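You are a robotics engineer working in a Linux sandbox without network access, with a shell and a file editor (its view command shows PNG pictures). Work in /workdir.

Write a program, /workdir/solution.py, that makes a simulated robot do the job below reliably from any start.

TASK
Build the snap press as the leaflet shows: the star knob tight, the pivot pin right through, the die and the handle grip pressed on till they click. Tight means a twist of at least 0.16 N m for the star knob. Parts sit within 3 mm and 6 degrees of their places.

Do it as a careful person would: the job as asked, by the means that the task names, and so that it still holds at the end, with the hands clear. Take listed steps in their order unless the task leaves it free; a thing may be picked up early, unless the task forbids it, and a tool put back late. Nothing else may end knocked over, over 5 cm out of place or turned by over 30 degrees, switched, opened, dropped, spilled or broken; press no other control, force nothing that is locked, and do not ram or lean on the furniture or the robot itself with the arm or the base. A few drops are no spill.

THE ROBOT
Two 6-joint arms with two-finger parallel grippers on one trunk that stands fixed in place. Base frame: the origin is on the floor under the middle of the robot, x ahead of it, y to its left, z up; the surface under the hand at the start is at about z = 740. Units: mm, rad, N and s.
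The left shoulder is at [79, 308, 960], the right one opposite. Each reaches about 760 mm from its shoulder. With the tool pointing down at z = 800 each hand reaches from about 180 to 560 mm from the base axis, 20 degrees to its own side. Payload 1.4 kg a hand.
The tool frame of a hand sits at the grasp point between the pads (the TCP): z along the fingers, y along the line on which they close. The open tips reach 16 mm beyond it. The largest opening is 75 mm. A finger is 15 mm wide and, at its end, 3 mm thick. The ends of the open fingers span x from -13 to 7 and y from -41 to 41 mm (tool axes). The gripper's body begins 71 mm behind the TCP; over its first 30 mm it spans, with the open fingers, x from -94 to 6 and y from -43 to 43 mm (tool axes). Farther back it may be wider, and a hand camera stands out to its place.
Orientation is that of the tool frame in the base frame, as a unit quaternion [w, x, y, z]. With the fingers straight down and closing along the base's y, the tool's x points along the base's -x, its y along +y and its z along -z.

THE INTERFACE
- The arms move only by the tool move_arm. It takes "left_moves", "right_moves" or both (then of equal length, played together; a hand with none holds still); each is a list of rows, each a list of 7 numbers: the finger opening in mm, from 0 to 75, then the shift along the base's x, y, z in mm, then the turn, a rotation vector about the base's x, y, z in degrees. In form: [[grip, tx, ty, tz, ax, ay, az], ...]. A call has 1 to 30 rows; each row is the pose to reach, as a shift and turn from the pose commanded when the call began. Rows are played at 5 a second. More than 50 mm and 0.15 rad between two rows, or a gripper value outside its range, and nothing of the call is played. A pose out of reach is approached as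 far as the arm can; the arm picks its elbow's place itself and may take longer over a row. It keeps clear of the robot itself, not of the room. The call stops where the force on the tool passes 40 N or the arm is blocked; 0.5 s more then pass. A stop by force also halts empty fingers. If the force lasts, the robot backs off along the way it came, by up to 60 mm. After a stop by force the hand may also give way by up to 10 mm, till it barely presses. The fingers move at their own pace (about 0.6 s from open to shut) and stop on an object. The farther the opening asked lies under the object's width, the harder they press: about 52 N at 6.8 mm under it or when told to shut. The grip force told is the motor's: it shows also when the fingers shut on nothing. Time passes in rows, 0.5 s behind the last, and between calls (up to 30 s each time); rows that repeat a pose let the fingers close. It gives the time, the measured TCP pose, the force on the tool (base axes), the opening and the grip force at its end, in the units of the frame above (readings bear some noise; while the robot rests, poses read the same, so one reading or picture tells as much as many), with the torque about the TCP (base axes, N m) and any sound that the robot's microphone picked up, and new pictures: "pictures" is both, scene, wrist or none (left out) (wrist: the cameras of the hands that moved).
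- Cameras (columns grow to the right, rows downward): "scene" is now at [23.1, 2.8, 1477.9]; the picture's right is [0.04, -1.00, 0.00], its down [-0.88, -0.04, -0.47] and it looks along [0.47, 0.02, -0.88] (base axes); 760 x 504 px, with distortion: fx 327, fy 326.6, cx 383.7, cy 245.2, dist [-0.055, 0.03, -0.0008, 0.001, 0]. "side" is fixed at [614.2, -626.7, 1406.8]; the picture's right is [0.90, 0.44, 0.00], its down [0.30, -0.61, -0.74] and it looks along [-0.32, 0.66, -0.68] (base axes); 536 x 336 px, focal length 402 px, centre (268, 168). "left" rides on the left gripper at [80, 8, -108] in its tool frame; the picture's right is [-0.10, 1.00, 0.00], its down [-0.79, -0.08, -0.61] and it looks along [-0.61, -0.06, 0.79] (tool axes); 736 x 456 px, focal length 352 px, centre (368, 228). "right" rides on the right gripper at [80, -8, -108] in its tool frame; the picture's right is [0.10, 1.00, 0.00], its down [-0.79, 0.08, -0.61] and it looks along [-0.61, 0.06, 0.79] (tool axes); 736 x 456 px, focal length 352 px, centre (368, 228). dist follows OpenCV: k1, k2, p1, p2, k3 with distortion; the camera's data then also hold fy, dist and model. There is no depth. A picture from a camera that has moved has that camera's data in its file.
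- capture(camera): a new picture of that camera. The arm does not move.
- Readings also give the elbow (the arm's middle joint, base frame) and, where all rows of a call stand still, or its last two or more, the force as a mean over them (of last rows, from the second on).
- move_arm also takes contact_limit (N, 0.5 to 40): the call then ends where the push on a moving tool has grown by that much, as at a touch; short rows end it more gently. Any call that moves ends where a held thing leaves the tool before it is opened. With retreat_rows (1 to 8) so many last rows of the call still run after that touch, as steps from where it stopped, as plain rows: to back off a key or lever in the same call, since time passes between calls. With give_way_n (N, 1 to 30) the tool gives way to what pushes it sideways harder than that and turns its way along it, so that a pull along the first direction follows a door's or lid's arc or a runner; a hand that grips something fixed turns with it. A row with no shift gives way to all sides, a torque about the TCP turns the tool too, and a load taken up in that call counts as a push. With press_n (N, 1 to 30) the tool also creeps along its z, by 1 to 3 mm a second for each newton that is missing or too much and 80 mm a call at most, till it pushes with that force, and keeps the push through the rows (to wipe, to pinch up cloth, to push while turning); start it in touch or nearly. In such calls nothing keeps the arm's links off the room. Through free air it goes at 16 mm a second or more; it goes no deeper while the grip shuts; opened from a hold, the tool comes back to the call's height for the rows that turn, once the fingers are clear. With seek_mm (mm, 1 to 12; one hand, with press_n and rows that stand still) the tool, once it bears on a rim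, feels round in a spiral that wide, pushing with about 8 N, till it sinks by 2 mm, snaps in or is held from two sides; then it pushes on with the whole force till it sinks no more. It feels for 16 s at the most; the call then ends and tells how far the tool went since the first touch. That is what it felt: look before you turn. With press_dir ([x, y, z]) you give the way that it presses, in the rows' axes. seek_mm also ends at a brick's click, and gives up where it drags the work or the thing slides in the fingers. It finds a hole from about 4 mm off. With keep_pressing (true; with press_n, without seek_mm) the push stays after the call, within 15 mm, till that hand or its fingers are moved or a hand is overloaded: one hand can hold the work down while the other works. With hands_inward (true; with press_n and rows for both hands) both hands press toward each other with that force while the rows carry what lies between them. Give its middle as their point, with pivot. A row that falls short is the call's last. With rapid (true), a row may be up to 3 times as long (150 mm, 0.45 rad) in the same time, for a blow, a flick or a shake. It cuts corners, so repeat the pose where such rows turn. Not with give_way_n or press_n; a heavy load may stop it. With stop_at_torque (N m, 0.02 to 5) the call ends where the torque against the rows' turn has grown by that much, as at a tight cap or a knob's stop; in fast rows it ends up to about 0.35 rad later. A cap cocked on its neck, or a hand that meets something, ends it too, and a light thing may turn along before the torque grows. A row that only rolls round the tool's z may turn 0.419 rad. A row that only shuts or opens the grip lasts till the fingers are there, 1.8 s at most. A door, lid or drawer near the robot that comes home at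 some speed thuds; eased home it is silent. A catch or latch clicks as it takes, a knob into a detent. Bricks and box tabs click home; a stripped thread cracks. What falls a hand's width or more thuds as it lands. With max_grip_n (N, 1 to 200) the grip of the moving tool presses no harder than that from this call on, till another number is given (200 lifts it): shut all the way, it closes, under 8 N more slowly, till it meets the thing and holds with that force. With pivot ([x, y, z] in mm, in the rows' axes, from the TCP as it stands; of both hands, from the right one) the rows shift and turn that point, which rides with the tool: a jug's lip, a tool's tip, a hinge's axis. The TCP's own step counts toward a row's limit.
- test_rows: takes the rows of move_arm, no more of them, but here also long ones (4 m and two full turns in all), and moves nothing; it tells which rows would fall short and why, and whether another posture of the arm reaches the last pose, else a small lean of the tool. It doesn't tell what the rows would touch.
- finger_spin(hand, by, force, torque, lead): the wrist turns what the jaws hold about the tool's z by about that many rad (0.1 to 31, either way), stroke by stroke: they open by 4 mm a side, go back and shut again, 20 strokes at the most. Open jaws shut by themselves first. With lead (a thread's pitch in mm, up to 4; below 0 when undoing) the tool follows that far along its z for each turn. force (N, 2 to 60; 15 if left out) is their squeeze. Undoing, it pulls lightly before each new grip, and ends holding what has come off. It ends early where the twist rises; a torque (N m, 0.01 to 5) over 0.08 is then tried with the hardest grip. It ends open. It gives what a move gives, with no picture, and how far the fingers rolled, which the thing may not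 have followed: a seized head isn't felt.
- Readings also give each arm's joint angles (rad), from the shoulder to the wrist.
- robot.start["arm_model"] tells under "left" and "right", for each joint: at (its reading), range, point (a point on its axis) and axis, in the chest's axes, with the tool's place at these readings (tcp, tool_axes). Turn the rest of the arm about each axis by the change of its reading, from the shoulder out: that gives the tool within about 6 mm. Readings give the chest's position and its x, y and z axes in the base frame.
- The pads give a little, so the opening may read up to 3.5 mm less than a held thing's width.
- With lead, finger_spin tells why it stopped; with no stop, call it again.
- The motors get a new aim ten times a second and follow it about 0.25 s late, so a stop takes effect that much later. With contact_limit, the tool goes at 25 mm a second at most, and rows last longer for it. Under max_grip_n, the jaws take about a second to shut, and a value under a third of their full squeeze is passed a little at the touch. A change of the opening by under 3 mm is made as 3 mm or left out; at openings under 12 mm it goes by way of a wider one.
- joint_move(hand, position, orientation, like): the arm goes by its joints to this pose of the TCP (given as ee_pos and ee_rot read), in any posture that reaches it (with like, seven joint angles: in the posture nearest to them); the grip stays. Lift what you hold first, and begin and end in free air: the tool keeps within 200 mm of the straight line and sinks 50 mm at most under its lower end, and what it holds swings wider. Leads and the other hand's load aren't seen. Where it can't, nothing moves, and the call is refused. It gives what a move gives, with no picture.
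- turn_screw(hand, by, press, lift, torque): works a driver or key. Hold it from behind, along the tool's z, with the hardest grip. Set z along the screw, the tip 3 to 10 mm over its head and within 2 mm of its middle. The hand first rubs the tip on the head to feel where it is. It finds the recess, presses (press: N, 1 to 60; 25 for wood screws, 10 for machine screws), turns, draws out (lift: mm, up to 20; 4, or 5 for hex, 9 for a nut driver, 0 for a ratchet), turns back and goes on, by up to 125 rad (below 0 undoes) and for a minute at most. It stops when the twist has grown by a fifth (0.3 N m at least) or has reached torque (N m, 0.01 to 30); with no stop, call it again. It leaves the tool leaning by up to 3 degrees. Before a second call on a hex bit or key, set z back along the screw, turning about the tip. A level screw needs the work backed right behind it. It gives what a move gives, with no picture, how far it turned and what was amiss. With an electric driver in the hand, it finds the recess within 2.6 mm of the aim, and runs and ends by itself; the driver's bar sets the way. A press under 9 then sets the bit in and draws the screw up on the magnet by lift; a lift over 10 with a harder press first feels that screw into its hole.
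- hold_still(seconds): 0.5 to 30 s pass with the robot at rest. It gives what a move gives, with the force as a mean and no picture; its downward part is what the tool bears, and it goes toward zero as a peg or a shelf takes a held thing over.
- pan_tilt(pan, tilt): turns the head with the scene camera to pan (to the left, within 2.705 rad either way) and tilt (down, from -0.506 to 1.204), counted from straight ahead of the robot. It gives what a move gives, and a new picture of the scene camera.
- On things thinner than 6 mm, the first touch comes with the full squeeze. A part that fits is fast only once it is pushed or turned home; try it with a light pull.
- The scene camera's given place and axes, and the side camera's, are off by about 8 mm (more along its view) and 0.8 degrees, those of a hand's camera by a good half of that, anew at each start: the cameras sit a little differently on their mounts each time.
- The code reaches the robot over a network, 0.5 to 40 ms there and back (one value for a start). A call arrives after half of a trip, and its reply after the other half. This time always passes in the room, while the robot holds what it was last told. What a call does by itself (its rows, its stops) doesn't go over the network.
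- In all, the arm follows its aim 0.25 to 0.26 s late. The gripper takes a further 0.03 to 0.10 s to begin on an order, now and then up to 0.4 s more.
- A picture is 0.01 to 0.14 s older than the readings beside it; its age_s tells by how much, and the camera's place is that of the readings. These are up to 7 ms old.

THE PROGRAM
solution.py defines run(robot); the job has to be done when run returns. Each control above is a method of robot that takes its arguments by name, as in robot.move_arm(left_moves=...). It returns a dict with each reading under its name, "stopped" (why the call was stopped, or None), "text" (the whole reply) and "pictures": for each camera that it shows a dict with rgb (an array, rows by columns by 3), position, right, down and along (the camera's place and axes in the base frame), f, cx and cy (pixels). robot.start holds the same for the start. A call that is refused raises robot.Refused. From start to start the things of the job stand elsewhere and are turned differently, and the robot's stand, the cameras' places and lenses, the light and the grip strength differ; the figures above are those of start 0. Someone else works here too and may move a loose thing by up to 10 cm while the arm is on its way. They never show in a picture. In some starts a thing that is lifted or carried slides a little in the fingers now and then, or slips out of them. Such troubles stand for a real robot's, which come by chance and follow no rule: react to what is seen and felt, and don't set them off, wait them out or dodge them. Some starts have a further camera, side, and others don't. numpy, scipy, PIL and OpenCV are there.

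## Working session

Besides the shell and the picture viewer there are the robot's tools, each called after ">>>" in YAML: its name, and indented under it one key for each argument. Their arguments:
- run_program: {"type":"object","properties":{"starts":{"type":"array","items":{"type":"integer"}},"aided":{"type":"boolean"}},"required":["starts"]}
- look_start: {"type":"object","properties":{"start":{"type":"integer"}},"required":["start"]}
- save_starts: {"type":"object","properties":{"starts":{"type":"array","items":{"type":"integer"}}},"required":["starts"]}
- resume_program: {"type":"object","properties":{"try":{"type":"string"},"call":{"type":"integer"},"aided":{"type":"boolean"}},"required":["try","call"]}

Start 0 reads:
t: 0.0
left_ee_pos: [293.3, 415.9, 980.5]
left_ee_rot: [0.001, -0.002, 1.0, 0.009]
left_contact_force: [-0.2, -0.7, -0.5]
left_moment: [-0.02, -0.03, -0.01]
left_grip_width: 75.0
left_grasp_force: 0.0
left_joint angles: [-0.387, 0.099, 0.0, 1.717, 1.316, 1.587, -0.384]
left_elbow: [103.0, 318.0, 1223.0]
right_ee_pos: [279.9, -181.1, 1022.3]
right_ee_rot: [-0.003, 0.001, 1.0, 0.001]
right_contact_force: [-0.5, 0.0, 0.2]
right_moment: [-0.02, -0.01, -0.01]
right_grip_width: 75.0
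right_grasp_force: 0.0
right_joint angles: [0.421, 0.082, 0.0, 1.573, 1.492, 1.567, 0.422]
right_elbow: [97.9, -282.9, 1223.1]
chest position: [0.0, 0.1, 960.1]
chest axes: [[1.0, 0.0, 0.0], [0.0, 1.0, 0.0], [0.0, 0.0, 1.0]]
head pan, tilt: [0.04, 1.084]
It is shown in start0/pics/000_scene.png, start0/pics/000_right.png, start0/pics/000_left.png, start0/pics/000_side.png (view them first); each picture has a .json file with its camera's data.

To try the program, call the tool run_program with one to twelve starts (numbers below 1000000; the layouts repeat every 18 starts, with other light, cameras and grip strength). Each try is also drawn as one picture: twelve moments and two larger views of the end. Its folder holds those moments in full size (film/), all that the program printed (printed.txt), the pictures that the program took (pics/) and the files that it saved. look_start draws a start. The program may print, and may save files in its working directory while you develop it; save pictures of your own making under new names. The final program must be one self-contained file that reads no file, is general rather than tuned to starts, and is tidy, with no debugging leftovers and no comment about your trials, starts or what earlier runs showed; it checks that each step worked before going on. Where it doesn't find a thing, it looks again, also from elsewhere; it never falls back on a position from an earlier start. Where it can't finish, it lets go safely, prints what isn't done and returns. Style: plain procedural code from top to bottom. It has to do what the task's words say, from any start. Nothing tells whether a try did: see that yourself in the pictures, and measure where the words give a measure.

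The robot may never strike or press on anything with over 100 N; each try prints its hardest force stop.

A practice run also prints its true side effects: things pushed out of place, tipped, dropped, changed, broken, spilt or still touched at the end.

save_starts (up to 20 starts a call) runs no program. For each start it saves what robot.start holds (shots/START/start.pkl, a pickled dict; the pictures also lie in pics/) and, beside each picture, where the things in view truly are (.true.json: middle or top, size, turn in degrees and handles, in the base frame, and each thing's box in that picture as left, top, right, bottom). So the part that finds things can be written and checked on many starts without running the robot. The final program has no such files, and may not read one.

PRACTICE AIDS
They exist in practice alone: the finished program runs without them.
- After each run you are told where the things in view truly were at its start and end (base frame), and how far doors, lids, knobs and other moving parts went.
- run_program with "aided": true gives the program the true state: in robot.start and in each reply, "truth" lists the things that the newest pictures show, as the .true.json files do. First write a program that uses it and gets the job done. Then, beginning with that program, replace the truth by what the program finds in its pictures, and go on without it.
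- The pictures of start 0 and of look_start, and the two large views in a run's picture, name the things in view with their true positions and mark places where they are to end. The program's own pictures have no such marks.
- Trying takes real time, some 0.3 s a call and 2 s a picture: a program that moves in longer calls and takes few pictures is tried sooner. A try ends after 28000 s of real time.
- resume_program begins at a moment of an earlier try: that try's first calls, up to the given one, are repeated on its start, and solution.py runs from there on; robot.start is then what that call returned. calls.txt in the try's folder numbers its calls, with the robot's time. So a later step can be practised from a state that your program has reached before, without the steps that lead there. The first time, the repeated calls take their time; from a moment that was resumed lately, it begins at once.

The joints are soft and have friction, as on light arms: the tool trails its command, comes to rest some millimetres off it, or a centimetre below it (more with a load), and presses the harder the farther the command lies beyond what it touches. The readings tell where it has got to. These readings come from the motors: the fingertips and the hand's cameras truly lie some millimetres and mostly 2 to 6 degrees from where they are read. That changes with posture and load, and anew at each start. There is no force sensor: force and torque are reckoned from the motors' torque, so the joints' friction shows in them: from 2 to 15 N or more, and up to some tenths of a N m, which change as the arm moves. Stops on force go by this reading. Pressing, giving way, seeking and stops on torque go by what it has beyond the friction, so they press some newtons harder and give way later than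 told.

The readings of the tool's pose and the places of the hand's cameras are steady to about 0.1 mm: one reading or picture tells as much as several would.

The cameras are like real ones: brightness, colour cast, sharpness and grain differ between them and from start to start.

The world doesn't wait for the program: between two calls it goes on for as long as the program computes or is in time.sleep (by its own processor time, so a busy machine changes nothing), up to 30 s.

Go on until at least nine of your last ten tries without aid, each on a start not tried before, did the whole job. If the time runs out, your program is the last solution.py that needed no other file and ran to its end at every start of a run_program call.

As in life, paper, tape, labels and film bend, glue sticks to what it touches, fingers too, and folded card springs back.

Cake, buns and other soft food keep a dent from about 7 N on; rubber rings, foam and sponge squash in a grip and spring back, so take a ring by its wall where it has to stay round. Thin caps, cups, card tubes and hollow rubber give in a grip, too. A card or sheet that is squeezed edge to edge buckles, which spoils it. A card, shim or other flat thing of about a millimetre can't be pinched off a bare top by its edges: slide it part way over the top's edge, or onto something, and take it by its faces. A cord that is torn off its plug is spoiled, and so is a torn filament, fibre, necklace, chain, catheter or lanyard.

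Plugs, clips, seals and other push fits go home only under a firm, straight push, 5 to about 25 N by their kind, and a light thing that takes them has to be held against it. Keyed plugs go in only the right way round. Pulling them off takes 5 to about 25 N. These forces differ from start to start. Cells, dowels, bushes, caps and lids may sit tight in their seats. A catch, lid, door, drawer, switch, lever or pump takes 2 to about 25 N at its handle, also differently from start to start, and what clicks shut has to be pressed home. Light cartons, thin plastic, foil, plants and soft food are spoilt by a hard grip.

```bash
cd /workdir; ls -laR . | head -60; cat start0/pics/*.json
```

```text
.:
total 16
drwxr-xr-x  4 agent agent 4096 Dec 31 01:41 .
drwxr-xr-x 22 root  root  4096 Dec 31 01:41 ..
drwxr-xr-x  2 agent agent 4096 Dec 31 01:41 pics
drwxr-xr-x  3 agent agent 4096 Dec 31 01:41 start0

./pics:
total 8
drwxr-xr-x 2 agent agent 4096 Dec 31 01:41 .
drwxr-xr-x 4 agent agent 4096 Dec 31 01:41 ..

./start0:
total 12
drwxr-xr-x 3 agent agent 4096 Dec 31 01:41 .
drwxr-xr-x 4 agent agent 4096 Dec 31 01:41 ..
drwxr-xr-x 2 agent agent 4096 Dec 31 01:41 pics

./start0/pics:
total 1688
drwxr-xr-x 2 agent agent   4096 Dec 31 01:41 .
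drwxr-xr-x 3 agent agent   4096 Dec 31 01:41 ..
-rw-r--r-- 1 agent agent    195 Jan  1  1970 000_left.json
-rw-r--r-- 1 agent agent 468368 Jan  1  1970 000_left.png
-rw-r--r-- 1 agent agent    196 Jan  1  1970 000_right.json
-rw-r--r-- 1 agent agent 418603 Jan  1  1970 000_right.png
-rw-r--r-- 1 agent agent    266 Jan  1  1970 000_scene.json
-rw-r--r-- 1 agent agent 490729 Jan  1  1970 000_scene.png
-rw-r--r-- 1 agent agent    195 Jan  1  1970 000_side.json
-rw-r--r-- 1 agent agent 316469 Jan  1  1970 000_side.png
{"position": [213.1, 421.4, 1088.7], "right": [0.093, 0.9955, 0.0179], "down": [0.7856, -0.0845, 0.613], "along": [0.6117, -0.0429, -0.7899], "f": 351.6, "cx": 368.0, "cy": 228.0, "age_s": 0.137}{"position": [200.5, -189.8, 1131.1], "right": [-0.0976, 0.9952, 0.0011], "down": [0.7902, 0.0768, 0.6081], "along": [0.605, 0.0603, -0.7939], "f": 351.6, "cx": 368.0, "cy": 228.0, "age_s": 0.124}{"position": [23.1, 2.8, 1477.9], "right": [0.0408, -0.9992, 0.0], "down": [-0.883, -0.036, -0.4681], "along": [0.4677, 0.0191, -0.8837], "f": 327.0, "cx": 383.7, "cy": 245.2, "fy": 326.6, "dist": [-0.055, 0.03, -0.0008, 0.001, 0], "model": "radial", "age_s": 0.129}{"position": [614.2, -626.7, 1406.8], "right": [0.8984, 0.4393, 0.0], "down": [0.2968, -0.607, -0.7372], "along": [-0.3238, 0.6623, -0.6757], "f": 402.4, "cx": 268.0, "cy": 168.0, "age_s": 0.135}
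```

View /workdir/start0/pics/000_scene.png

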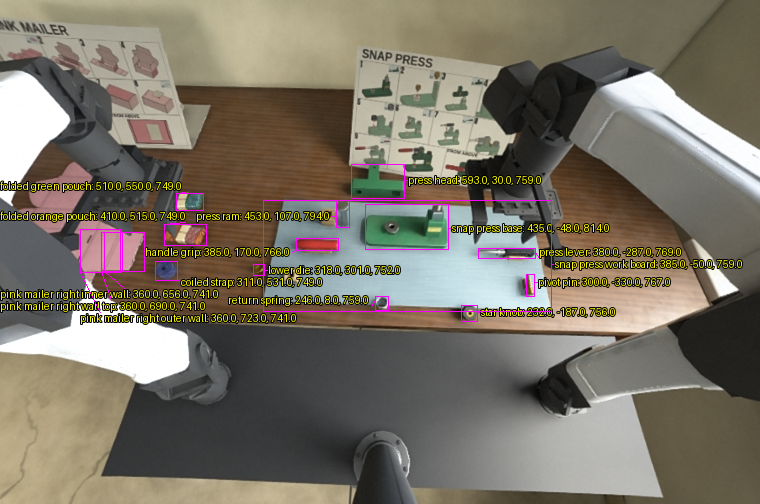

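View /workdir/start0/pics/000_right.png

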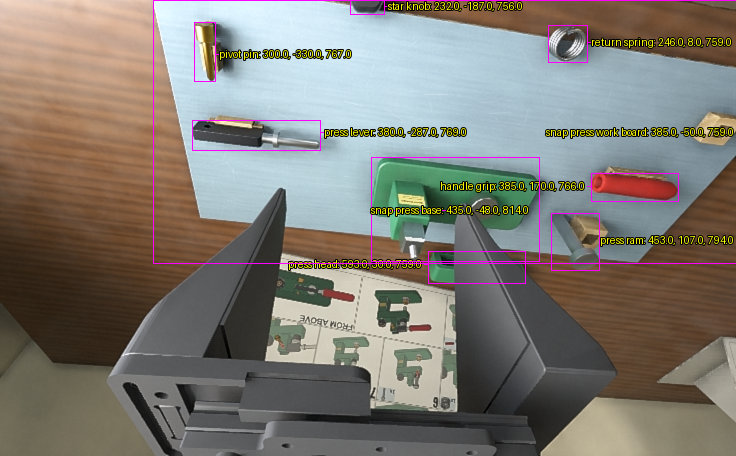

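View /workdir/start0/pics/000_left.png

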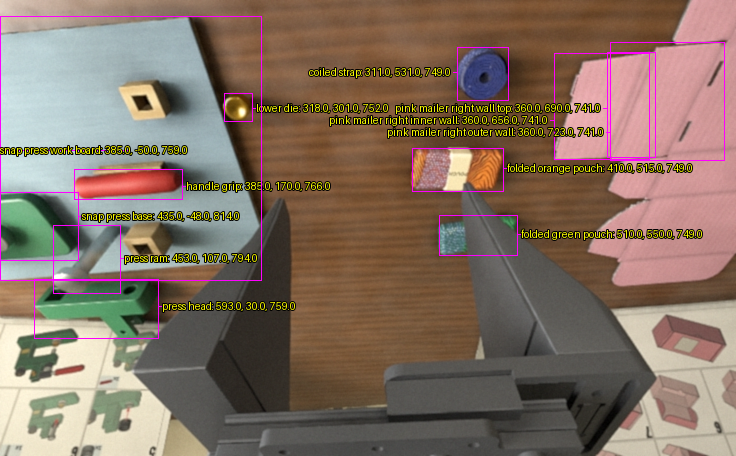

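View /workdir/start0/pics/000_side.png

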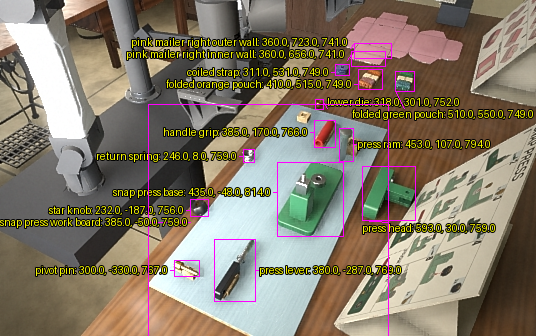

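>>> save_starts:
  starts: [0,1,2,3,4,5,6,7,8,9,10,11,12,13,14,15,16,17]

```text
shots/0: start.pkl, pics/000_scene.true.json, pics/000_right.true.json, pics/000_left.true.json, pics/000_side.true.json
shots/1: start.pkl, pics/000_scene.true.json, pics/000_right.true.json, pics/000_left.true.json, pics/000_side.true.json
shots/2: start.pkl, pics/000_scene.true.json, pics/000_right.true.json, pics/000_left.true.json, pics/000_side.true.json
shots/3: start.pkl, pics/000_scene.true.json, pics/000_right.true.json, pics/000_left.true.json, pics/000_side.true.json
shots/4: start.pkl, pics/000_scene.true.json, pics/000_right.true.json, pics/000_left.true.json, pics/000_side.true.json
shots/5: start.pkl, pics/000_scene.true.json, pics/000_right.true.json, pics/000_left.true.json, pics/000_side.true.json
shots/6: start.pkl, pics/000_scene.true.json, pics/000_right.true.json, pics/000_left.true.json, pics/000_side.true.json
shots/7: start.pkl, pics/000_scene.true.json, pics/000_right.true.json, pics/000_left.true.json, pics/000_side.true.json
shots/8: start.pkl, pics/000_scene.true.json, pics/000_right.true.json, pics/000_left.true.json, pics/000_side.true.json
shots/9: start.pkl, pics/000_scene.true.json, pics/000_right.true.json, pics/000_left.true.json, pics/000_side.true.json
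shots/10: start.pkl, pics/000_scene.true.json, pics/000_right.true.json, pics/000_left.true.json, pics/000_side.true.json
shots/11: start.pkl, pics/000_scene.true.json, pics/000_right.true.json, pics/000_left.true.json, pics/000_side.true.json
shots/12: start.pkl, pics/000_scene.true.json, pics/000_right.true.json, pics/000_left.true.json, pics/000_side.true.json
shots/13: start.pkl, pics/000_scene.true.json, pics/000_right.true.json, pics/000_left.true.json, pics/000_side.true.json
shots/14: start.pkl, pics/000_scene.true.json, pics/000_right.true.json, pics/000_left.true.json, pics/000_side.true.json
shots/15: start.pkl, pics/000_scene.true.json, pics/000_right.true.json, pics/000_left.true.json, pics/000_side.true.json
shots/16: start.pkl, pics/000_scene.true.json, pics/000_right.true.json, pics/000_left.true.json, pics/000_side.true.json
shots/17: start.pkl, pics/000_scene.true.json, pics/000_right.true.json, pics/000_left.true.json, pics/000_side.true.json
```

```bash
cd /workdir; ls -R shots | head -40; nproc; free -g; python3 -c "import cv2, scipy, numpy; print(cv2.__version__, scipy.__version__, numpy.__version__)"; pip list 2>/dev/null
```

```text
shots:
0
1
10
11
12
13
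14
15
16
17
2
3
4
5
6
7
8
9

shots/0:
pics
start.pkl

shots/0/pics:
000_left.json
000_left.png
000_left.true.json
000_right.json
000_right.png
000_right.true.json
000_scene.json
000_scene.png
000_scene.true.json
000_side.json
000_side.png
000_side.true.json

shots/1:
pics
2
               total        used        free      shared  buff/cache   available
Mem:               3           0           3           0           0           3
Swap:              0           0           0
4.12.0 1.16.1 2.3.5
```

```bash
cd /workdir; cat shots/0/pics/000_scene.true.json; echo; python3 -c "
import pickle
d=pickle.load(open('shots/0/start.pkl','rb'))
for k,v in d.items():
    if k=='pictures':
        for c,p in v.items(): print(c,{a:(b if a!='rgb' else b.shape) for a,b in p.items()})
    else: print(k,v)
"; python3 --version; which gcc g++ cc
```

```text
{"time_s": 0.0, "things": [{"name": "press head", "centre": [593.0, 30.0, 759.0], "size": [142.0, 38.0, 87.0], "yaw": -91.0, "tilt": 90, "foot_top_z": [740.0, 778.0], "box": [351, 164, 404, 198]}, {"name": "return spring", "centre": [246.0, 8.0, 759.0], "size": [28.0, 28.0, 20.0], "yaw": 43.0, "tilt": 0, "foot_top_z": [749.0, 769.0], "box": [375, 296, 388, 310]}, {"name": "press ram", "centre": [453.0, 107.0, 794.0], "size": [29.0, 29.0, 90.0], "yaw": 150.0, "tilt": 0, "foot_top_z": [749.0, 839.0], "box": [336, 200, 349, 227]}, {"name": "press lever", "centre": [380.0, -287.0, 769.0], "size": [24.0, 18.0, 134.0], "yaw": 76.0, "tilt": 90, "foot_top_z": [757.0, 781.0], "box": [478, 248, 535, 258]}, {"name": "pivot pin", "centre": [300.0, -330.0, 767.0], "size": [15.0, 15.0, 50.0], "yaw": -90.0, "tilt": 90, "foot_top_z": [759.0, 775.0], "box": [526, 274, 534, 296]}, {"name": "lower die", "centre": [318.0, 301.0, 752.0], "size": [22.0,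 22.0, 24.0], "yaw": -86.0, "tilt": 0, "foot_top_z": [740.0, 764.0], "box": [253, 264, 264, 275]}, {"name": "star knob", "centre": [232.0, -187.0, 756.0], "size": [34.0, 34.0, 23.0], "yaw": -174.0, "tilt": 23, "foot_top_z": [738.0, 774.0], "box": [461, 305, 477, 321]}, {"name": "handle grip", "centre": [385.0, 170.0, 766.0], "size": [23.0, 23.0, 100.0], "yaw": 177.0, "tilt": 90, "foot_top_z": [755.0, 778.0], "box": [296, 238, 338, 250]}, {"name": "coiled strap", "centre": [311.0, 531.0, 749.0], "size": [41.0, 39.0, 18.0], "yaw": 90.0, "tilt": 0, "foot_top_z": [740.0, 758.0], "box": [155, 261, 177, 280]}, {"name": "folded orange pouch", "centre": [410.0, 515.0, 749.0], "size": [96.0, 46.0, 18.0], "yaw": -96.0, "tilt": 0, "foot_top_z": [740.0, 758.0], "box": [164, 224, 206, 245]}, {"name": "snap press base", "centre": [435.0, -48.0, 814.0], "size": [205.0, 84.0, 130.0], "yaw": -90.0, "tilt": 0, "foot_top_z": [749.0, 879.0], "box": [365, 204, 448, 249]}, {"name": "snap press work board", "centre": [385.0, -50.0, 759.0], "size": [660.0, 280.0, 39.0], "yaw": -90.0, "tilt": 0, "foot_top_z": [740.0, 779.0], "box": [263, 200, 551, 311]}, {"name": "pink mailer right inner wall", "centre": [360.0, 656.0, 741.0], "handles": [[360.0, 634.0, 741.0]], "moves": "turns", "axis": [-1.0, 0.0, 0.0], "pivot": [360.0, 686.0, 741.0], "now": 0.0, "shut_open": [90.0, 0.0], "box": [104, 232, 144, 271]}, {"name": "folded green pouch", "centre": [510.0, 550.0, 749.0], "size": [96.0, 46.0, 18.0], "yaw": -86.0, "tilt": 0, "foot_top_z": [740.0, 758.0], "box": [176, 193, 203, 210]}, {"name": "pink mailer right wall top", "centre": [360.0, 690.0, 741.0], "moves": "turns", "axis": [-1.0, 0.0, 0.0], "pivot": [360.0, 693.0, 741.0], "now": 0.0, "shut_open": [90.0, 0.0], "box": [101, 232, 122, 271]}, {"name":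 "pink mailer right outer wall", "centre": [360.0, 723.0, 741.0], "moves": "turns", "axis": [-1.0, 0.0, 0.0], "pivot": [360.0, 754.0, 741.0], "now": -0.0, "shut_open": [90.0, 0.0], "box": [80, 229, 120, 272]}]}
stopped None
text t: 0.0
left_ee_pos: [293.3, 415.9, 980.5]
left_ee_rot: [0.001, -0.002, 1.0, 0.009]
left_contact_force: [-0.2, -0.7, -0.5]
left_moment: [-0.02, -0.03, -0.01]
left_grip_width: 75.0
left_grasp_force: 0.0
left_joint angles: [-0.387, 0.099, 0.0, 1.717, 1.316, 1.587, -0.384]
left_elbow: [103.0, 318.0, 1223.0]
right_ee_pos: [279.9, -181.1, 1022.3]
right_ee_rot: [-0.003, 0.001, 1.0, 0.001]
right_contact_force: [-0.5, 0.0, 0.2]
right_moment: [-0.02, -0.01, -0.01]
right_grip_width: 75.0
right_grasp_force: 0.0
right_joint angles: [0.421, 0.082, 0.0, 1.573, 1.492, 1.567, 0.422]
right_elbow: [97.9, -282.9, 1223.1]
chest position: [0.0, 0.1, 960.1]
chest axes: [[1.0, 0.0, 0.0], [0.0, 1.0, 0.0], [0.0, 0.0, 1.0]]
head pan, tilt: [0.04, 1.084]
t 0.0
left_ee_pos [293.3, 415.9, 980.5]
left_ee_rot [0.001, -0.002, 1.0, 0.009]
left_contact_force [-0.2, -0.7, -0.5]
left_moment [-0.02, -0.03, -0.01]
left_grip_width 75.0
left_grasp_force 0.0
left_joint angles [-0.387, 0.099, 0.0, 1.717, 1.316, 1.587, -0.384]
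left_elbow [103.0, 318.0, 1223.0]
right_ee_pos [279.9, -181.1, 1022.3]
right_ee_rot [-0.003, 0.001, 1.0, 0.001]
right_contact_force [-0.5, 0.0, 0.2]
right_moment [-0.02, -0.01, -0.01]
right_grip_width 75.0
right_grasp_force 0.0
right_joint angles [0.421, 0.082, 0.0, 1.573, 1.492, 1.567, 0.422]
right_elbow [97.9, -282.9, 1223.1]
chest position [0.0, 0.1, 960.1]
chest axes [[1.0, 0.0, 0.0], [0.0, 1.0, 0.0], [0.0, 0.0, 1.0]]
head pan, tilt [0.04, 1.084]
scene {'position': array([  23.1,    2.8, 1477.9]), 'right': array([ 0.0408, -0.9992,  0.    ]), 'down': array([-0.883 , -0.036 , -0.4681]), 'along': array([ 0.4677,  0.0191, -0.8837]), 'f': 327.0, 'cx': 383.7, 'cy': 245.2, 'fy': 326.6, 'dist': array([-0.055 ,  0.03  , -0.0008,  0.001 ,  0.    ]), 'model': 'radial', 'age_s': 0.129, 'rgb': (504, 760, 3)}
right {'position': array([ 200.5, -189.8, 1131.1]), 'right': array([-0.0976,  0.9952,  0.0011]), 'down': array([0.7902, 0.0768, 0.6081]), 'along': array([ 0.605 ,  0.0603, -0.7939]), 'f': 351.6, 'cx': 368.0, 'cy': 228.0, 'age_s': 0.124, 'rgb': (456, 736, 3)}
left {'position': array([ 213.1,  421.4, 1088.7]), 'right': array([0.093 , 0.9955, 0.0179]), 'down': array([ 0.7856, -0.0845,  0.613 ]), 'along': array([ 0.6117, -0.0429, -0.7899]), 'f': 351.6, 'cx': 368.0, 'cy': 228.0, 'age_s': 0.137, 'rgb': (456, 736, 3)}
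side {'position': array([ 614.2, -626.7, 1406.8]), 'right': array([0.8984, 0.4393, 0.    ]), 'down': array([ 0.2968, -0.607 , -0.7372]), 'along': array([-0.3238,  0.6623, -0.6757]), 'f': 402.4, 'cx': 268.0, 'cy': 168.0, 'age_s': 0.135, 'rgb': (336, 536, 3)}
arm_model {'left': {'at': [-0.38729, 0.10018, 0.0, 1.71758, 1.31511, 1.58685, -0.38415], 'range': [[-2.58309, 3.01942], [-1.53589, 2.05949], [0.0, 0.0], [0.03491, 3.05433], [-1.53589, 1.53589], [0.03491, 3.10669], [-2.05949, 2.05949]], 'point': [[60.0, 300.0, -40.9], [78.5, 307.5, 0.0], [78.5, 307.5, 0.0], [103.0, 317.5, 262.7], [336.5, 412.8, 260.9], [373.7, 428.0, 187.3], [337.2, 413.7, 151.6]], 'axis': [[0.0, 0.0, -1.0], [-0.3777, 0.9259, 0.0], [0.0, 0.0, 0.0], [-0.3777, 0.9259, 0.0], [-0.3777, 0.9259, 0.0], [0.9259, 0.3777, 0.0086], [-0.0019, -0.0181, 0.9998]], 'slides': [False, False, False, False, False, False, False], 'tcp': [293.4, 415.9, 20.6], 'tool_axes': [[-1.0, -0.0032, -0.002], [-0.0032, 0.9998, 0.0181], [0.0019, 0.0181, -0.9998]]}, 'right': {'at': [0.42062, 0.08186, 0.0, 1.57307, 1.49173, 1.56731, 0.42185], 'range': [[-2.58309, 3.01942], [-1.53589, 2.05949], [0.0, 0.0], [0.03491, 3.05433], [-1.53589, 1.53589], [0.03491, 3.10669], [-2.05949, 2.05949]], 'point': [[60.0, -300.0, -40.9], [78.2, -291.8, 0.0], [78.2, -291.8, 0.0], [97.9, -283.0, 263.1], [325.4, -181.2, 302.3], [361.1, -165.3, 228.1], [324.9, -181.4, 193.0]], 'axis': [[0.0, 0.0, 1.0], [-0.4083, 0.9128, 0.0], [0.0, 0.0, 0.0], [-0.4083, 0.9128, 0.0], [-0.4083, 0.9128, 0.0], [-0.9128, -0.4083, 0.0051], [-0.0061, 0.0011, -1.0]], 'slides': [False, False, False, False, False, False, False], 'tcp': [280.1, -181.2, 62.3], 'tool_axes': [[-1.0, 0.0011, 0.0061], [0.0012, 1.0, 0.0011], [-0.0061, 0.0011, -1.0]]}}
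Python 3.13.15which: no gcc in (/usr/local/sbin:/usr/local/bin:/usr/sbin:/usr/bin:/sbin:/bin)
which: no g++ in (/usr/local/sbin:/usr/local/bin:/usr/sbin:/usr/bin:/sbin:/bin)
which: no cc in (/usr/local/sbin:/usr/local/bin:/usr/sbin:/usr/bin:/sbin:/bin)
```

```bash
cd /workdir; cat > summ.py <<'E'
import json,glob,pickle
names=["snap press work board","snap press base","press head","return spring","press ram","press lever","pivot pin","lower die","star knob","handle grip"]
for s in range(18):
    T={}
    for f in glob.glob(f'shots/{s}/pics/*.true.json'):
        for t in json.load(open(f))['things']: T[t['name']]=t
    d=pickle.load(open(f'shots/{s}/start.pkl','rb'))
    print('==',s,list(d['pictures']),d['left_ee_pos'],d['right_ee_pos'],d['chest position'],d['head pan, tilt'])
    for n in names:
        if n in T:
            t=T[n]; print('  ',n.ljust(22),t['centre'],t['size'],t['yaw'],t['tilt'],t['foot_top_z'])
    print('   others',[n for n in T if n not in names])
E
python3 summ.py
```

```text
== 0 ['scene', 'right', 'left', 'side'] [293.3, 415.9, 980.5] [279.9, -181.1, 1022.3] [0.0, 0.1, 960.1] [0.04, 1.084]
   snap press work board  [385.0, -50.0, 759.0] [660.0, 280.0, 39.0] -90.0 0 [740.0, 779.0]
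   snap press base        [435.0, -48.0, 814.0] [205.0, 84.0, 130.0] -90.0 0 [749.0, 879.0]
   press head             [593.0, 30.0, 759.0] [142.0, 38.0, 87.0] -91.0 90 [740.0, 778.0]
   return spring          [246.0, 8.0, 759.0] [28.0, 28.0, 20.0] 43.0 0 [749.0, 769.0]
   press ram              [453.0, 107.0, 794.0] [29.0, 29.0, 90.0] 150.0 0 [749.0, 839.0]
   press lever            [380.0, -287.0, 769.0] [24.0, 18.0, 134.0] 76.0 90 [757.0, 781.0]
   pivot pin              [300.0, -330.0, 767.0] [15.0, 15.0, 50.0] -90.0 90 [759.0, 775.0]
   lower die              [318.0, 301.0, 752.0] [22.0, 22.0, 24.0] -86.0 0 [740.0, 764.0]
   star knob              [232.0, -187.0, 756.0] [34.0, 34.0, 23.0] -174.0 23 [738.0, 774.0]
   handle grip            [385.0, 170.0, 766.0] [23.0, 23.0, 100.0] 177.0 90 [755.0, 778.0]
   others ['coiled strap', 'folded orange pouch', 'pink mailer right inner wall', 'folded green pouch', 'pink mailer right wall top', 'pink mailer right outer wall']
== 1 ['scene', 'right', 'left', 'side'] [273.8, 11.0, 983.3] [298.4, -257.6, 982.1] [0.1, -0.1, 959.9] [-0.115, 1.1]
   snap press work board  [385.0, 0.0, 759.0] [660.0, 280.0, 39.0] -90.0 0 [740.0, 779.0]
   snap press base        [435.0, 3.0, 814.0] [205.0, 84.0, 130.0] -90.0 0 [749.0, 879.0]
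   press head             [505.0, -245.0, 792.0] [142.0, 38.0, 87.0] 60.0 0 [749.0, 836.0]
   return spring          [231.0, 110.0, 754.0] [28.0, 28.0, 20.0] 146.0 21 [738.0, 771.0]
   press ram              [219.0, 14.0, 785.0] [29.0, 29.0, 90.0] -63.0 0 [740.0, 830.0]
   press lever            [380.0, -237.0, 769.0] [24.0, 18.0, 134.0] 72.0 90 [757.0, 781.0]
   pivot pin              [300.0, -280.0, 767.0] [15.0, 15.0, 50.0] -90.0 90 [759.0, 775.0]
   lower die              [337.0, 272.0, 761.0] [22.0, 22.0, 24.0] 30.0 0 [749.0, 773.0]
   star knob              [226.0, -129.0, 751.0] [34.0, 34.0, 23.0] 75.0 0 [740.0, 763.0]
   handle grip            [385.0, 220.0, 766.0] [23.0, 23.0, 100.0] 177.0 90 [755.0, 778.0]
   others []
== 2 ['scene', 'right', 'left', 'side'] [261.8, 75.1, 1026.3] [330.4, -215.7, 981.7] [-0.0, -0.1, 960.1] [0.284, 1.068]
   snap press work board  [435.0, 100.0, 759.0] [660.0, 280.0, 39.0] -90.0 0 [740.0, 779.0]
   snap press base        [485.0, 102.0, 814.0] [205.0, 84.0, 130.0] -90.0 0 [749.0, 879.0]
   press head             [603.0, -182.0, 787.0] [142.0, 38.0, 87.0] -103.0 26 [740.0, 835.0]
   return spring          [289.0, 479.0, 750.0] [28.0, 28.0, 20.0] 97.0 0 [740.0, 760.0]
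   press ram              [568.0, 52.0, 794.0] [29.0, 29.0, 90.0] 127.0 0 [749.0, 839.0]
   press lever            [430.0, -137.0, 769.0] [24.0, 18.0, 134.0] 73.0 90 [757.0, 781.0]
   pivot pin              [350.0, -180.0, 767.0] [15.0, 15.0, 50.0] -90.0 90 [759.0, 775.0]
   lower die              [364.0, 450.0, 752.0] [22.0, 22.0, 24.0] -76.0 0 [740.0, 764.0]
   star knob              [406.0, 8.0, 760.0] [34.0, 34.0, 23.0] -76.0 0 [749.0, 772.0]
   handle grip            [435.0, 320.0, 766.0] [23.0, 23.0, 100.0] 177.0 90 [755.0, 778.0]
   others []
== 3 ['scene', 'right', 'left', 'side'] [270.6, 38.8, 982.6] [273.9, -284.0, 982.0] [-0.1, 0.0, 960.0] [-0.106, 1.049]
   snap press work board  [435.0, 0.0, 759.0] [660.0, 280.0, 39.0] -90.0 0 [740.0, 779.0]
   snap press base        [485.0, 2.0, 814.0] [205.0, 84.0, 130.0] -90.0 0 [749.0, 879.0]
   press head             [521.0, -291.0, 792.0] [142.0, 38.0, 87.0] -90.0 0 [749.0, 836.0]
   return spring          [305.0, 113.0, 759.0] [28.0, 28.0, 20.0] -7.0 0 [749.0, 769.0]
   press ram              [299.0, 50.0, 794.0] [29.0, 29.0, 90.0] -144.0 0 [749.0, 839.0]
   press lever            [430.0, -237.0, 769.0] [24.0, 18.0, 134.0] 76.0 90 [757.0, 781.0]
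   pivot pin              [350.0, -280.0, 767.0] [15.0, 15.0, 50.0] -90.0 90 [759.0, 775.0]
   lower die              [366.0, 316.0, 761.0] [22.0, 22.0, 24.0] -179.0 0 [749.0, 773.0]
   star knob              [264.0, -138.0, 756.0] [34.0, 34.0, 23.0] -76.0 90 [733.0, 778.0]
   handle grip            [435.0, 220.0, 766.0] [23.0, 23.0, 100.0] 177.0 90 [755.0, 778.0]
   others []
== 4 ['scene', 'right', 'left', 'side'] [314.4, 108.1, 982.6] [334.1, -210.6, 981.7] [-0.0, -0.1, 960.0] [0.138, 1.044]
   snap press work board  [435.0, 0.0, 759.0] [660.0, 280.0, 39.0] -90.0 0 [740.0, 779.0]
   snap press base        [485.0, 2.0, 814.0] [205.0, 84.0, 130.0] -90.0 0 [749.0, 879.0]
   press head             [572.0, -143.0, 792.0] [142.0, 38.0, 87.0] -99.0 0 [749.0, 836.0]
   return spring          [303.0, 2.0, 759.0] [28.0, 28.0, 20.0] -112.0 0 [749.0, 769.0]
   press ram              [519.0, 298.0, 794.0] [29.0, 29.0, 90.0] -19.0 0 [749.0, 839.0]
   press lever            [430.0, -237.0, 769.0] [24.0, 18.0, 134.0] 71.0 90 [757.0, 781.0]
   pivot pin              [350.0, -280.0, 767.0] [15.0, 15.0, 50.0] -90.0 90 [759.0, 775.0]
   lower die              [362.0, 314.0, 761.0] [22.0, 22.0, 24.0] -107.0 0 [749.0, 773.0]
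   star knob              [381.0, -223.0, 760.0] [34.0, 34.0, 23.0] -46.0 0 [749.0, 772.0]
   handle grip            [435.0, 220.0, 766.0] [23.0, 23.0, 100.0] 177.0 90 [755.0, 778.0]
   others []
== 5 ['scene', 'right', 'left', 'side'] [297.5, 150.9, 1006.6] [301.7, -137.5, 981.6] [0.1, -0.1, 960.0] [0.094, 1.009]
   snap press work board  [485.0, 100.0, 759.0] [660.0, 280.0, 39.0] -90.0 0 [740.0, 779.0]
   snap press base        [535.0, 103.0, 814.0] [205.0, 84.0, 130.0] -90.0 0 [749.0, 879.0]
   press head             [346.0, 83.0, 792.0] [142.0, 38.0, 87.0] -108.0 0 [749.0, 836.0]
   return spring          [555.0, 380.0, 759.0] [28.0, 28.0, 20.0] 64.0 0 [749.0, 769.0]
   press ram              [611.0, 138.0, 794.0] [29.0, 29.0, 90.0] 148.0 0 [749.0, 839.0]
   press lever            [480.0, -137.0, 769.0] [24.0, 18.0, 134.0] 81.0 90 [757.0, 781.0]
   pivot pin              [400.0, -180.0, 767.0] [15.0, 15.0, 50.0] -90.0 90 [759.0, 775.0]
   lower die              [416.0, 412.0, 761.0] [22.0, 22.0, 24.0] -5.0 0 [749.0, 773.0]
   star knob              [363.0, -97.0, 760.0] [34.0, 34.0, 23.0] 48.0 0 [749.0, 772.0]
   handle grip            [485.0, 320.0, 766.0] [23.0, 23.0, 100.0] 177.0 90 [755.0, 778.0]
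   others []
== 6 ['scene', 'right', 'left', 'side'] [256.9, 466.0, 1022.0] [254.9, -95.5, 1004.4] [-0.1, 0.1, 960.0] [0.314, 1.026]
   snap press work board  [435.0, 150.0, 759.0] [660.0, 280.0, 39.0] -90.0 0 [740.0, 779.0]
   snap press base        [485.0, 153.0, 814.0] [205.0, 84.0, 130.0] -90.0 0 [749.0, 879.0]
   press head             [610.0, -93.0, 790.0] [142.0, 38.0, 87.0] 179.0 5 [740.0, 839.0]
   return spring          [355.0, 546.0, 750.0] [28.0, 28.0, 20.0] 23.0 0 [740.0, 760.0]
   press ram              [563.0, 208.0, 794.0] [29.0, 29.0, 90.0] 50.0 0 [749.0, 839.0]
   press lever            [430.0, -87.0, 769.0] [24.0, 18.0, 134.0] 71.0 90 [757.0, 781.0]
   pivot pin              [350.0, -130.0, 767.0] [15.0, 15.0, 50.0] -90.0 90 [759.0, 775.0]
   lower die              [392.0, 492.0, 749.0] [22.0, 22.0, 24.0] 117.0 57 [731.0, 767.0]
   star knob              [340.0, -75.0, 760.0] [34.0, 34.0, 23.0] -135.0 0 [749.0, 772.0]
   handle grip            [435.0, 370.0, 766.0] [23.0, 23.0, 100.0] 177.0 90 [755.0, 778.0]
   others ['coiled strap', 'folded orange pouch']
== 7 ['scene', 'right', 'left', 'side'] [291.6, 411.5, 980.4] [316.4, -239.4, 981.6] [0.1, -0.0, 959.9] [0.028, 1.049]
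   snap press work board  [435.0, 50.0, 759.0] [660.0, 280.0, 39.0] -90.0 0 [740.0, 779.0]
   snap press base        [485.0, 53.0, 814.0] [205.0, 84.0, 130.0] -90.0 0 [749.0, 879.0]
   press head             [563.0, -268.0, 792.0] [142.0, 38.0, 87.0] -53.0 0 [749.0, 836.0]
   return spring          [358.0, 97.0, 759.0] [28.0, 28.0, 20.0] 57.0 0 [749.0, 769.0]
   press ram              [385.0, 177.0, 794.0] [29.0, 29.0, 90.0] -143.0 0 [749.0, 839.0]
   press lever            [430.0, -187.0, 769.0] [24.0, 18.0, 134.0] 72.0 90 [757.0, 781.0]
   pivot pin              [350.0, -230.0, 767.0] [15.0, 15.0, 50.0] -90.0 90 [759.0, 775.0]
   lower die              [278.0, 357.0, 752.0] [22.0, 22.0, 24.0] -162.0 0 [740.0, 764.0]
   star knob              [277.0, -205.0, 751.0] [34.0, 34.0, 23.0] -124.0 0 [740.0, 763.0]
   handle grip            [435.0, 270.0, 766.0] [23.0, 23.0, 100.0] 178.0 90 [755.0, 778.0]
   others ['coiled strap', 'folded orange pouch', 'folded green pouch', 'pink mailer right inner wall']
== 8 ['scene', 'right', 'left', 'side'] [254.6, 475.1, 980.6] [310.8, -123.4, 981.6] [0.1, 0.2, 960.1] [0.148, 1.021]
   snap press work board  [485.0, 100.0, 759.0] [660.0, 280.0, 39.0] -90.0 0 [740.0, 779.0]
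   snap press base        [535.0, 103.0, 814.0] [205.0, 84.0, 130.0] -90.0 0 [749.0, 879.0]
   press head             [384.0, -77.0, 792.0] [142.0, 38.0, 87.0] -18.0 0 [749.0, 836.0]
   return spring          [331.0, 318.0, 754.0] [28.0, 28.0, 20.0] -31.0 21 [738.0, 771.0]
   press ram              [608.0, 286.0, 794.0] [29.0, 29.0, 90.0] 141.0 0 [749.0, 839.0]
   press lever            [480.0, -137.0, 769.0] [24.0, 18.0, 134.0] 80.0 90 [757.0, 781.0]
   pivot pin              [400.0, -180.0, 767.0] [15.0, 15.0, 50.0] -90.0 90 [759.0, 775.0]
   lower die              [430.0, 429.0, 761.0] [22.0, 22.0, 24.0] -153.0 0 [749.0, 773.0]
   star knob              [426.0, -1.0, 760.0] [34.0, 34.0, 23.0] 22.0 0 [749.0, 772.0]
   handle grip            [485.0, 320.0, 766.0] [23.0, 23.0, 100.0] 177.0 90 [755.0, 778.0]
   others ['coiled strap', 'folded orange pouch']
== 9 ['scene', 'right', 'left', 'side'] [297.7, 402.3, 980.3] [313.0, -239.9, 981.9] [0.2, -0.1, 960.0] [-0.002, 1.012]
   snap press work board  [485.0, 50.0, 759.0] [660.0, 280.0, 39.0] -90.0 0 [740.0, 779.0]
   snap press base        [535.0, 53.0, 814.0] [205.0, 84.0, 130.0] -90.0 0 [749.0, 879.0]
   press head             [400.0, -318.0, 787.0] [142.0, 38.0, 87.0] 11.0 16 [740.0, 834.0]
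   return spring          [315.0, 298.0, 750.0] [28.0, 28.0, 20.0] 102.0 0 [740.0, 760.0]
   press ram              [623.0, -15.0, 794.0] [29.0, 29.0, 90.0] -128.0 0 [749.0, 839.0]
   press lever            [480.0, -187.0, 769.0] [24.0, 18.0, 134.0] 76.0 90 [757.0, 781.0]
   pivot pin              [400.0, -230.0, 767.0] [15.0, 15.0, 50.0] -90.0 90 [759.0, 775.0]
   lower die              [358.0, 378.0, 761.0] [22.0, 22.0, 24.0] -152.0 0 [749.0, 773.0]
   star knob              [376.0, -136.0, 760.0] [34.0, 34.0, 23.0] -66.0 0 [749.0, 772.0]
   handle grip            [485.0, 270.0, 766.0] [23.0, 23.0, 100.0] 177.0 90 [755.0, 778.0]
   others ['coiled strap', 'folded orange pouch']
== 10 ['scene', 'right', 'left', 'side'] [300.4, 143.9, 981.9] [255.5, -99.4, 1003.7] [0.1, 0.1, 960.1] [0.227, 1.051]
   snap press work board  [435.0, 150.0, 759.0] [660.0, 280.0, 39.0] -90.0 0 [740.0, 779.0]
   snap press base        [485.0, 152.0, 814.0] [205.0, 84.0, 130.0] -90.0 0 [749.0, 879.0]
   press head             [554.0, -107.0, 792.0] [142.0, 38.0, 87.0] -108.0 0 [749.0, 836.0]
   return spring          [280.0, 238.0, 750.0] [28.0, 28.0, 20.0] -90.0 0 [740.0, 760.0]
   press ram              [332.0, 213.0, 794.0] [29.0, 29.0, 90.0] 153.0 0 [749.0, 839.0]
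   press lever            [430.0, -87.0, 769.0] [24.0, 18.0, 134.0] 74.0 90 [757.0, 781.0]
   pivot pin              [350.0, -130.0, 767.0] [15.0, 15.0, 50.0] -90.0 90 [759.0, 775.0]
   lower die              [361.0, 457.0, 761.0] [22.0, 22.0, 24.0] 100.0 0 [749.0, 773.0]
   star knob              [324.0, -78.0, 760.0] [34.0, 34.0, 23.0] -86.0 0 [749.0, 772.0]
   handle grip            [435.0, 370.0, 766.0] [23.0, 23.0, 100.0] 177.0 90 [755.0, 778.0]
   others []
== 11 ['scene', 'right', 'left', 'side'] [272.1, 28.7, 982.7] [276.7, -277.3, 982.1] [-0.1, -0.1, 959.9] [-0.101, 1.143]
   snap press work board  [385.0, 0.0, 759.0] [660.0, 280.0, 39.0] -90.0 0 [740.0, 779.0]
   snap press base        [435.0, 2.0, 814.0] [205.0, 84.0, 130.0] -90.0 0 [749.0, 879.0]
   press head             [311.0, -405.0, 783.0] [142.0, 38.0, 87.0] -151.0 0 [740.0, 827.0]
   return spring          [234.0, 113.0, 755.0] [28.0, 28.0, 20.0] -118.0 25 [738.0, 772.0]
   press ram              [375.0, 315.0, 794.0] [29.0, 29.0, 90.0] -110.0 0 [749.0, 839.0]
   press lever            [380.0, -237.0, 769.0] [24.0, 18.0, 134.0] 78.0 90 [757.0, 781.0]
   pivot pin              [300.0, -280.0, 767.0] [15.0, 15.0, 50.0] -90.0 90 [759.0, 775.0]
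   lower die              [286.0, 298.0, 761.0] [22.0, 22.0, 24.0] 47.0 0 [749.0, 773.0]
   star knob              [286.0, -163.0, 760.0] [34.0, 34.0, 23.0] 50.0 0 [749.0, 772.0]
   handle grip            [385.0, 220.0, 766.0] [23.0, 23.0, 100.0] 177.0 90 [755.0, 778.0]
   others ['snap press leaflet']
== 12 ['scene', 'right', 'left', 'side'] [311.7, 118.9, 982.6] [307.1, -131.0, 981.4] [-0.0, 0.1, 960.0] [0.112, 1.066]
   snap press work board  [435.0, 50.0, 759.0] [660.0, 280.0, 39.0] -90.0 0 [740.0, 779.0]
   snap press base        [485.0, 53.0, 814.0] [205.0, 84.0, 130.0] -90.0 0 [749.0, 879.0]
   press head             [321.0, -6.0, 792.0] [142.0, 38.0, 87.0] 24.0 0 [749.0, 836.0]
   return spring          [351.0, 276.0, 759.0] [28.0, 28.0, 20.0] -105.0 0 [749.0, 769.0]
   press ram              [586.0, 182.0, 751.0] [29.0, 29.0, 90.0] -2.0 85 [727.0, 775.0]
   press lever            [430.0, -187.0, 769.0] [24.0, 18.0, 134.0] 83.0 90 [757.0, 781.0]
   pivot pin              [350.0, -230.0, 767.0] [15.0, 15.0, 50.0] -90.0 90 [759.0, 775.0]
   lower die              [340.0, 373.0, 761.0] [22.0, 22.0, 24.0] -36.0 0 [749.0, 773.0]
   star knob              [299.0, -93.0, 760.0] [34.0, 34.0, 23.0] 38.0 0 [749.0, 772.0]
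   handle grip            [435.0, 270.0, 766.0] [23.0, 23.0, 100.0] 177.0 90 [755.0, 778.0]
   others []
== 13 ['scene', 'right', 'left', 'side'] [301.1, 145.7, 1006.9] [303.9, -136.3, 981.6] [-0.1, -0.0, 960.0] [-0.04, 1.077]
   snap press work board  [435.0, 50.0, 759.0] [660.0, 280.0, 39.0] -90.0 0 [740.0, 779.0]
   snap press base        [485.0, 53.0, 814.0] [205.0, 84.0, 130.0] -90.0 0 [749.0, 879.0]
   press head             [640.0, 26.0, 759.0] [142.0, 38.0, 87.0] -91.0 90 [740.0, 778.0]
   return spring          [286.0, 184.0, 755.0] [28.0, 28.0, 20.0] 117.0 28 [738.0, 773.0]
   press ram              [547.0, 196.0, 794.0] [29.0, 29.0, 90.0] -94.0 0 [749.0, 839.0]
   press lever            [430.0, -187.0, 769.0] [24.0, 18.0, 134.0] 76.0 90 [757.0, 781.0]
   pivot pin              [350.0, -230.0, 767.0] [15.0, 15.0, 50.0] -90.0 90 [759.0, 775.0]
   lower die              [308.0, 308.0, 761.0] [22.0, 22.0, 24.0] -174.0 0 [749.0, 773.0]
   star knob              [337.0, -110.0, 760.0] [34.0, 34.0, 23.0] 71.0 0 [749.0, 772.0]
   handle grip            [435.0, 270.0, 766.0] [23.0, 23.0, 100.0] 177.0 90 [755.0, 778.0]
   others []
== 14 ['scene', 'right', 'left', 'side'] [267.3, 52.7, 983.2] [329.0, -217.8, 981.7] [-0.1, -0.0, 959.8] [0.389, 1.201]
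   snap press work board  [385.0, 0.0, 759.0] [660.0, 280.0, 39.0] -90.0 0 [740.0, 779.0]
   snap press base        [435.0, 2.0, 814.0] [205.0, 84.0, 130.0] -90.0 0 [749.0, 879.0]
   press head             [446.0, -198.0, 792.0] [142.0, 38.0, 87.0] 103.0 0 [749.0, 836.0]
   return spring          [514.0, 152.0, 759.0] [28.0, 28.0, 20.0] -79.0 0 [749.0, 769.0]
   press ram              [337.0, 385.0, 785.0] [29.0, 29.0, 90.0] -48.0 0 [740.0, 830.0]
   press lever            [380.0, -237.0, 769.0] [24.0, 18.0, 134.0] 74.0 90 [757.0, 781.0]
   pivot pin              [300.0, -280.0, 767.0] [15.0, 15.0, 50.0] -90.0 90 [759.0, 775.0]
   lower die              [239.0, 241.0, 752.0] [22.0, 22.0, 24.0] -34.0 0 [740.0, 764.0]
   star knob              [355.0, -129.0, 760.0] [34.0, 34.0, 23.0] -61.0 0 [749.0, 772.0]
   handle grip            [385.0, 220.0, 766.0] [23.0, 23.0, 100.0] 177.0 90 [755.0, 778.0]
   others ['snap press leaflet']
== 15 ['scene', 'right', 'left', 'side'] [254.6, 96.7, 1018.3] [298.9, -147.7, 981.8] [-0.0, 0.1, 960.1] [0.197, 1.009]
   snap press work board  [535.0, 50.0, 759.0] [660.0, 280.0, 39.0] -90.0 0 [740.0, 779.0]
   snap press base        [585.0, 53.0, 814.0] [205.0, 84.0, 130.0] -90.0 0 [749.0, 879.0]
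   press head             [422.0, -14.0, 792.0] [142.0, 38.0, 87.0] -66.0 0 [749.0, 836.0]
   return spring          [761.0, 323.0, 750.0] [28.0, 28.0, 20.0] -3.0 0 [740.0, 760.0]
   press ram              [370.0, 193.0, 785.0] [29.0, 29.0, 90.0] -31.0 0 [740.0, 830.0]
   press lever            [530.0, -187.0, 769.0] [24.0, 18.0, 134.0] 82.0 90 [757.0, 781.0]
   pivot pin              [450.0, -230.0, 767.0] [15.0, 15.0, 50.0] -90.0 90 [759.0, 775.0]
   lower die              [370.0, 347.0, 752.0] [22.0, 22.0, 24.0] 62.0 0 [740.0, 764.0]
   star knob              [473.0, -179.0, 760.0] [34.0, 34.0, 23.0] -134.0 0 [749.0, 772.0]
   handle grip            [535.0, 270.0, 766.0] [23.0, 23.0, 100.0] 177.0 90 [755.0, 778.0]
   others []
== 16 ['scene', 'right', 'left', 'side'] [310.8, 119.3, 982.0] [291.8, -162.5, 981.7] [0.0, 0.1, 960.0] [0.204, 0.967]
   snap press work board  [435.0, 50.0, 759.0] [660.0, 280.0, 39.0] -90.0 0 [740.0, 779.0]
   snap press base        [485.0, 53.0, 814.0] [205.0, 84.0, 130.0] -90.0 0 [749.0, 879.0]
   press head             [549.0, -161.0, 792.0] [142.0, 38.0, 87.0] -56.0 0 [749.0, 836.0]
   return spring          [361.0, -27.0, 759.0] [28.0, 28.0, 20.0] -147.0 0 [749.0, 769.0]
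   press ram              [324.0, 419.0, 751.0] [29.0, 29.0, 90.0] 45.0 85 [730.0, 773.0]
   press lever            [430.0, -187.0, 769.0] [24.0, 18.0, 134.0] 73.0 90 [757.0, 781.0]
   pivot pin              [350.0, -230.0, 767.0] [15.0, 15.0, 50.0] -90.0 90 [759.0, 775.0]
   lower die              [380.0, 285.0, 760.0] [22.0, 22.0, 24.0] -155.0 90 [746.0, 773.0]
   star knob              [363.0, -178.0, 760.0] [34.0, 34.0, 23.0] 97.0 0 [749.0, 772.0]
   handle grip            [435.0, 270.0, 766.0] [23.0, 23.0, 100.0] 177.0 90 [755.0, 778.0]
   others []
== 17 ['scene', 'right', 'left', 'side'] [303.3, 133.9, 1013.0] [297.4, -149.5, 981.4] [-0.2, -0.0, 960.1] [0.14, 1.072]
   snap press work board  [435.0, 100.0, 759.0] [660.0, 280.0, 39.0] -90.0 0 [740.0, 779.0]
   snap press base        [485.0, 103.0, 814.0] [205.0, 84.0, 130.0] -90.0 0 [749.0, 879.0]
   press head             [561.0, -170.0, 792.0] [142.0, 38.0, 87.0] -71.0 0 [749.0, 836.0]
   return spring          [555.0, 249.0, 759.0] [28.0, 28.0, 20.0] 98.0 0 [749.0, 769.0]
   press ram              [270.0, 253.0, 785.0] [29.0, 29.0, 90.0] -15.0 0 [740.0, 830.0]
   press lever            [430.0, -137.0, 769.0] [24.0, 18.0, 134.0] 71.0 90 [757.0, 781.0]
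   pivot pin              [350.0, -180.0, 767.0] [15.0, 15.0, 50.0] -90.0 90 [759.0, 775.0]
   lower die              [277.0, 386.0, 752.0] [22.0, 22.0, 24.0] -20.0 0 [740.0, 764.0]
   star knob              [274.0, -145.0, 751.0] [34.0, 34.0, 23.0] -99.0 0 [740.0, 763.0]
   handle grip            [435.0, 320.0, 766.0] [23.0, 23.0, 100.0] 178.0 90 [755.0, 778.0]
   others []
```

>>> look_start:
  start: 1

```text
t: 0.0
left_ee_pos: [273.8, 11.0, 983.3]
left_ee_rot: [0.004, 0.001, 1.0, -0.002]
left_contact_force: [-0.3, -0.8, 0.0]
left_moment: [0.04, -0.01, 0.01]
left_grip_width: 75.0
left_grasp_force: 0.0
left_joint angles: [0.845, 0.45, 0.0, 1.258, 1.426, 1.574, 0.843]
left_elbow: [149.0, 198.8, 1198.0]
right_ee_pos: [298.4, -257.6, 982.1]
right_ee_rot: [-0.006, -0.001, 1.0, -0.005]
right_contact_force: [-0.3, 0.1, -0.8]
right_moment: [0.0, 0.0, 0.03]
right_grip_width: 75.0
right_grasp_force: 0.0
right_joint angles: [0.154, 0.061, 0.0, 1.756, 1.337, 1.58, 0.154]
right_elbow: [96.0, -294.0, 1223.1]
chest position: [0.1, -0.1, 959.9]
chest axes: [[1.0, 0.0004, 0.0], [-0.0004, 1.0, 0.0], [0.0, 0.0, 1.0]]
head pan, tilt: [-0.115, 1.1]
pictures: runs/002_start1/pics/000_scene.png, runs/002_start1/pics/000_right.png, runs/002_start1/pics/000_left.png, runs/002_start1/pics/000_side.png
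```

```bash
cd /workdir; mkdir -p v; python3 -c "
import cv2,numpy as np
ims=[cv2.imread(f'shots/{s}/pics/000_scene.png') for s in range(18)]
print([i.shape for i in ims])
for k in range(3):
    m=np.vstack([np.hstack([ims[k*6+r*2+c][20:380] for c in range(2)]) for r in range(3)])
    cv2.imwrite(f'v/m{k}.png',m)
"
```

```text
[(504, 760, 3), (504, 760, 3), (504, 760, 3), (504, 760, 3), (504, 760, 3), (504, 760, 3), (504, 760, 3), (504, 760, 3), (504, 760, 3), (504, 760, 3), (504, 760, 3), (504, 760, 3), (504, 760, 3), (504, 760, 3), (504, 760, 3), (504, 760, 3), (504, 760, 3), (504, 760, 3)]
```

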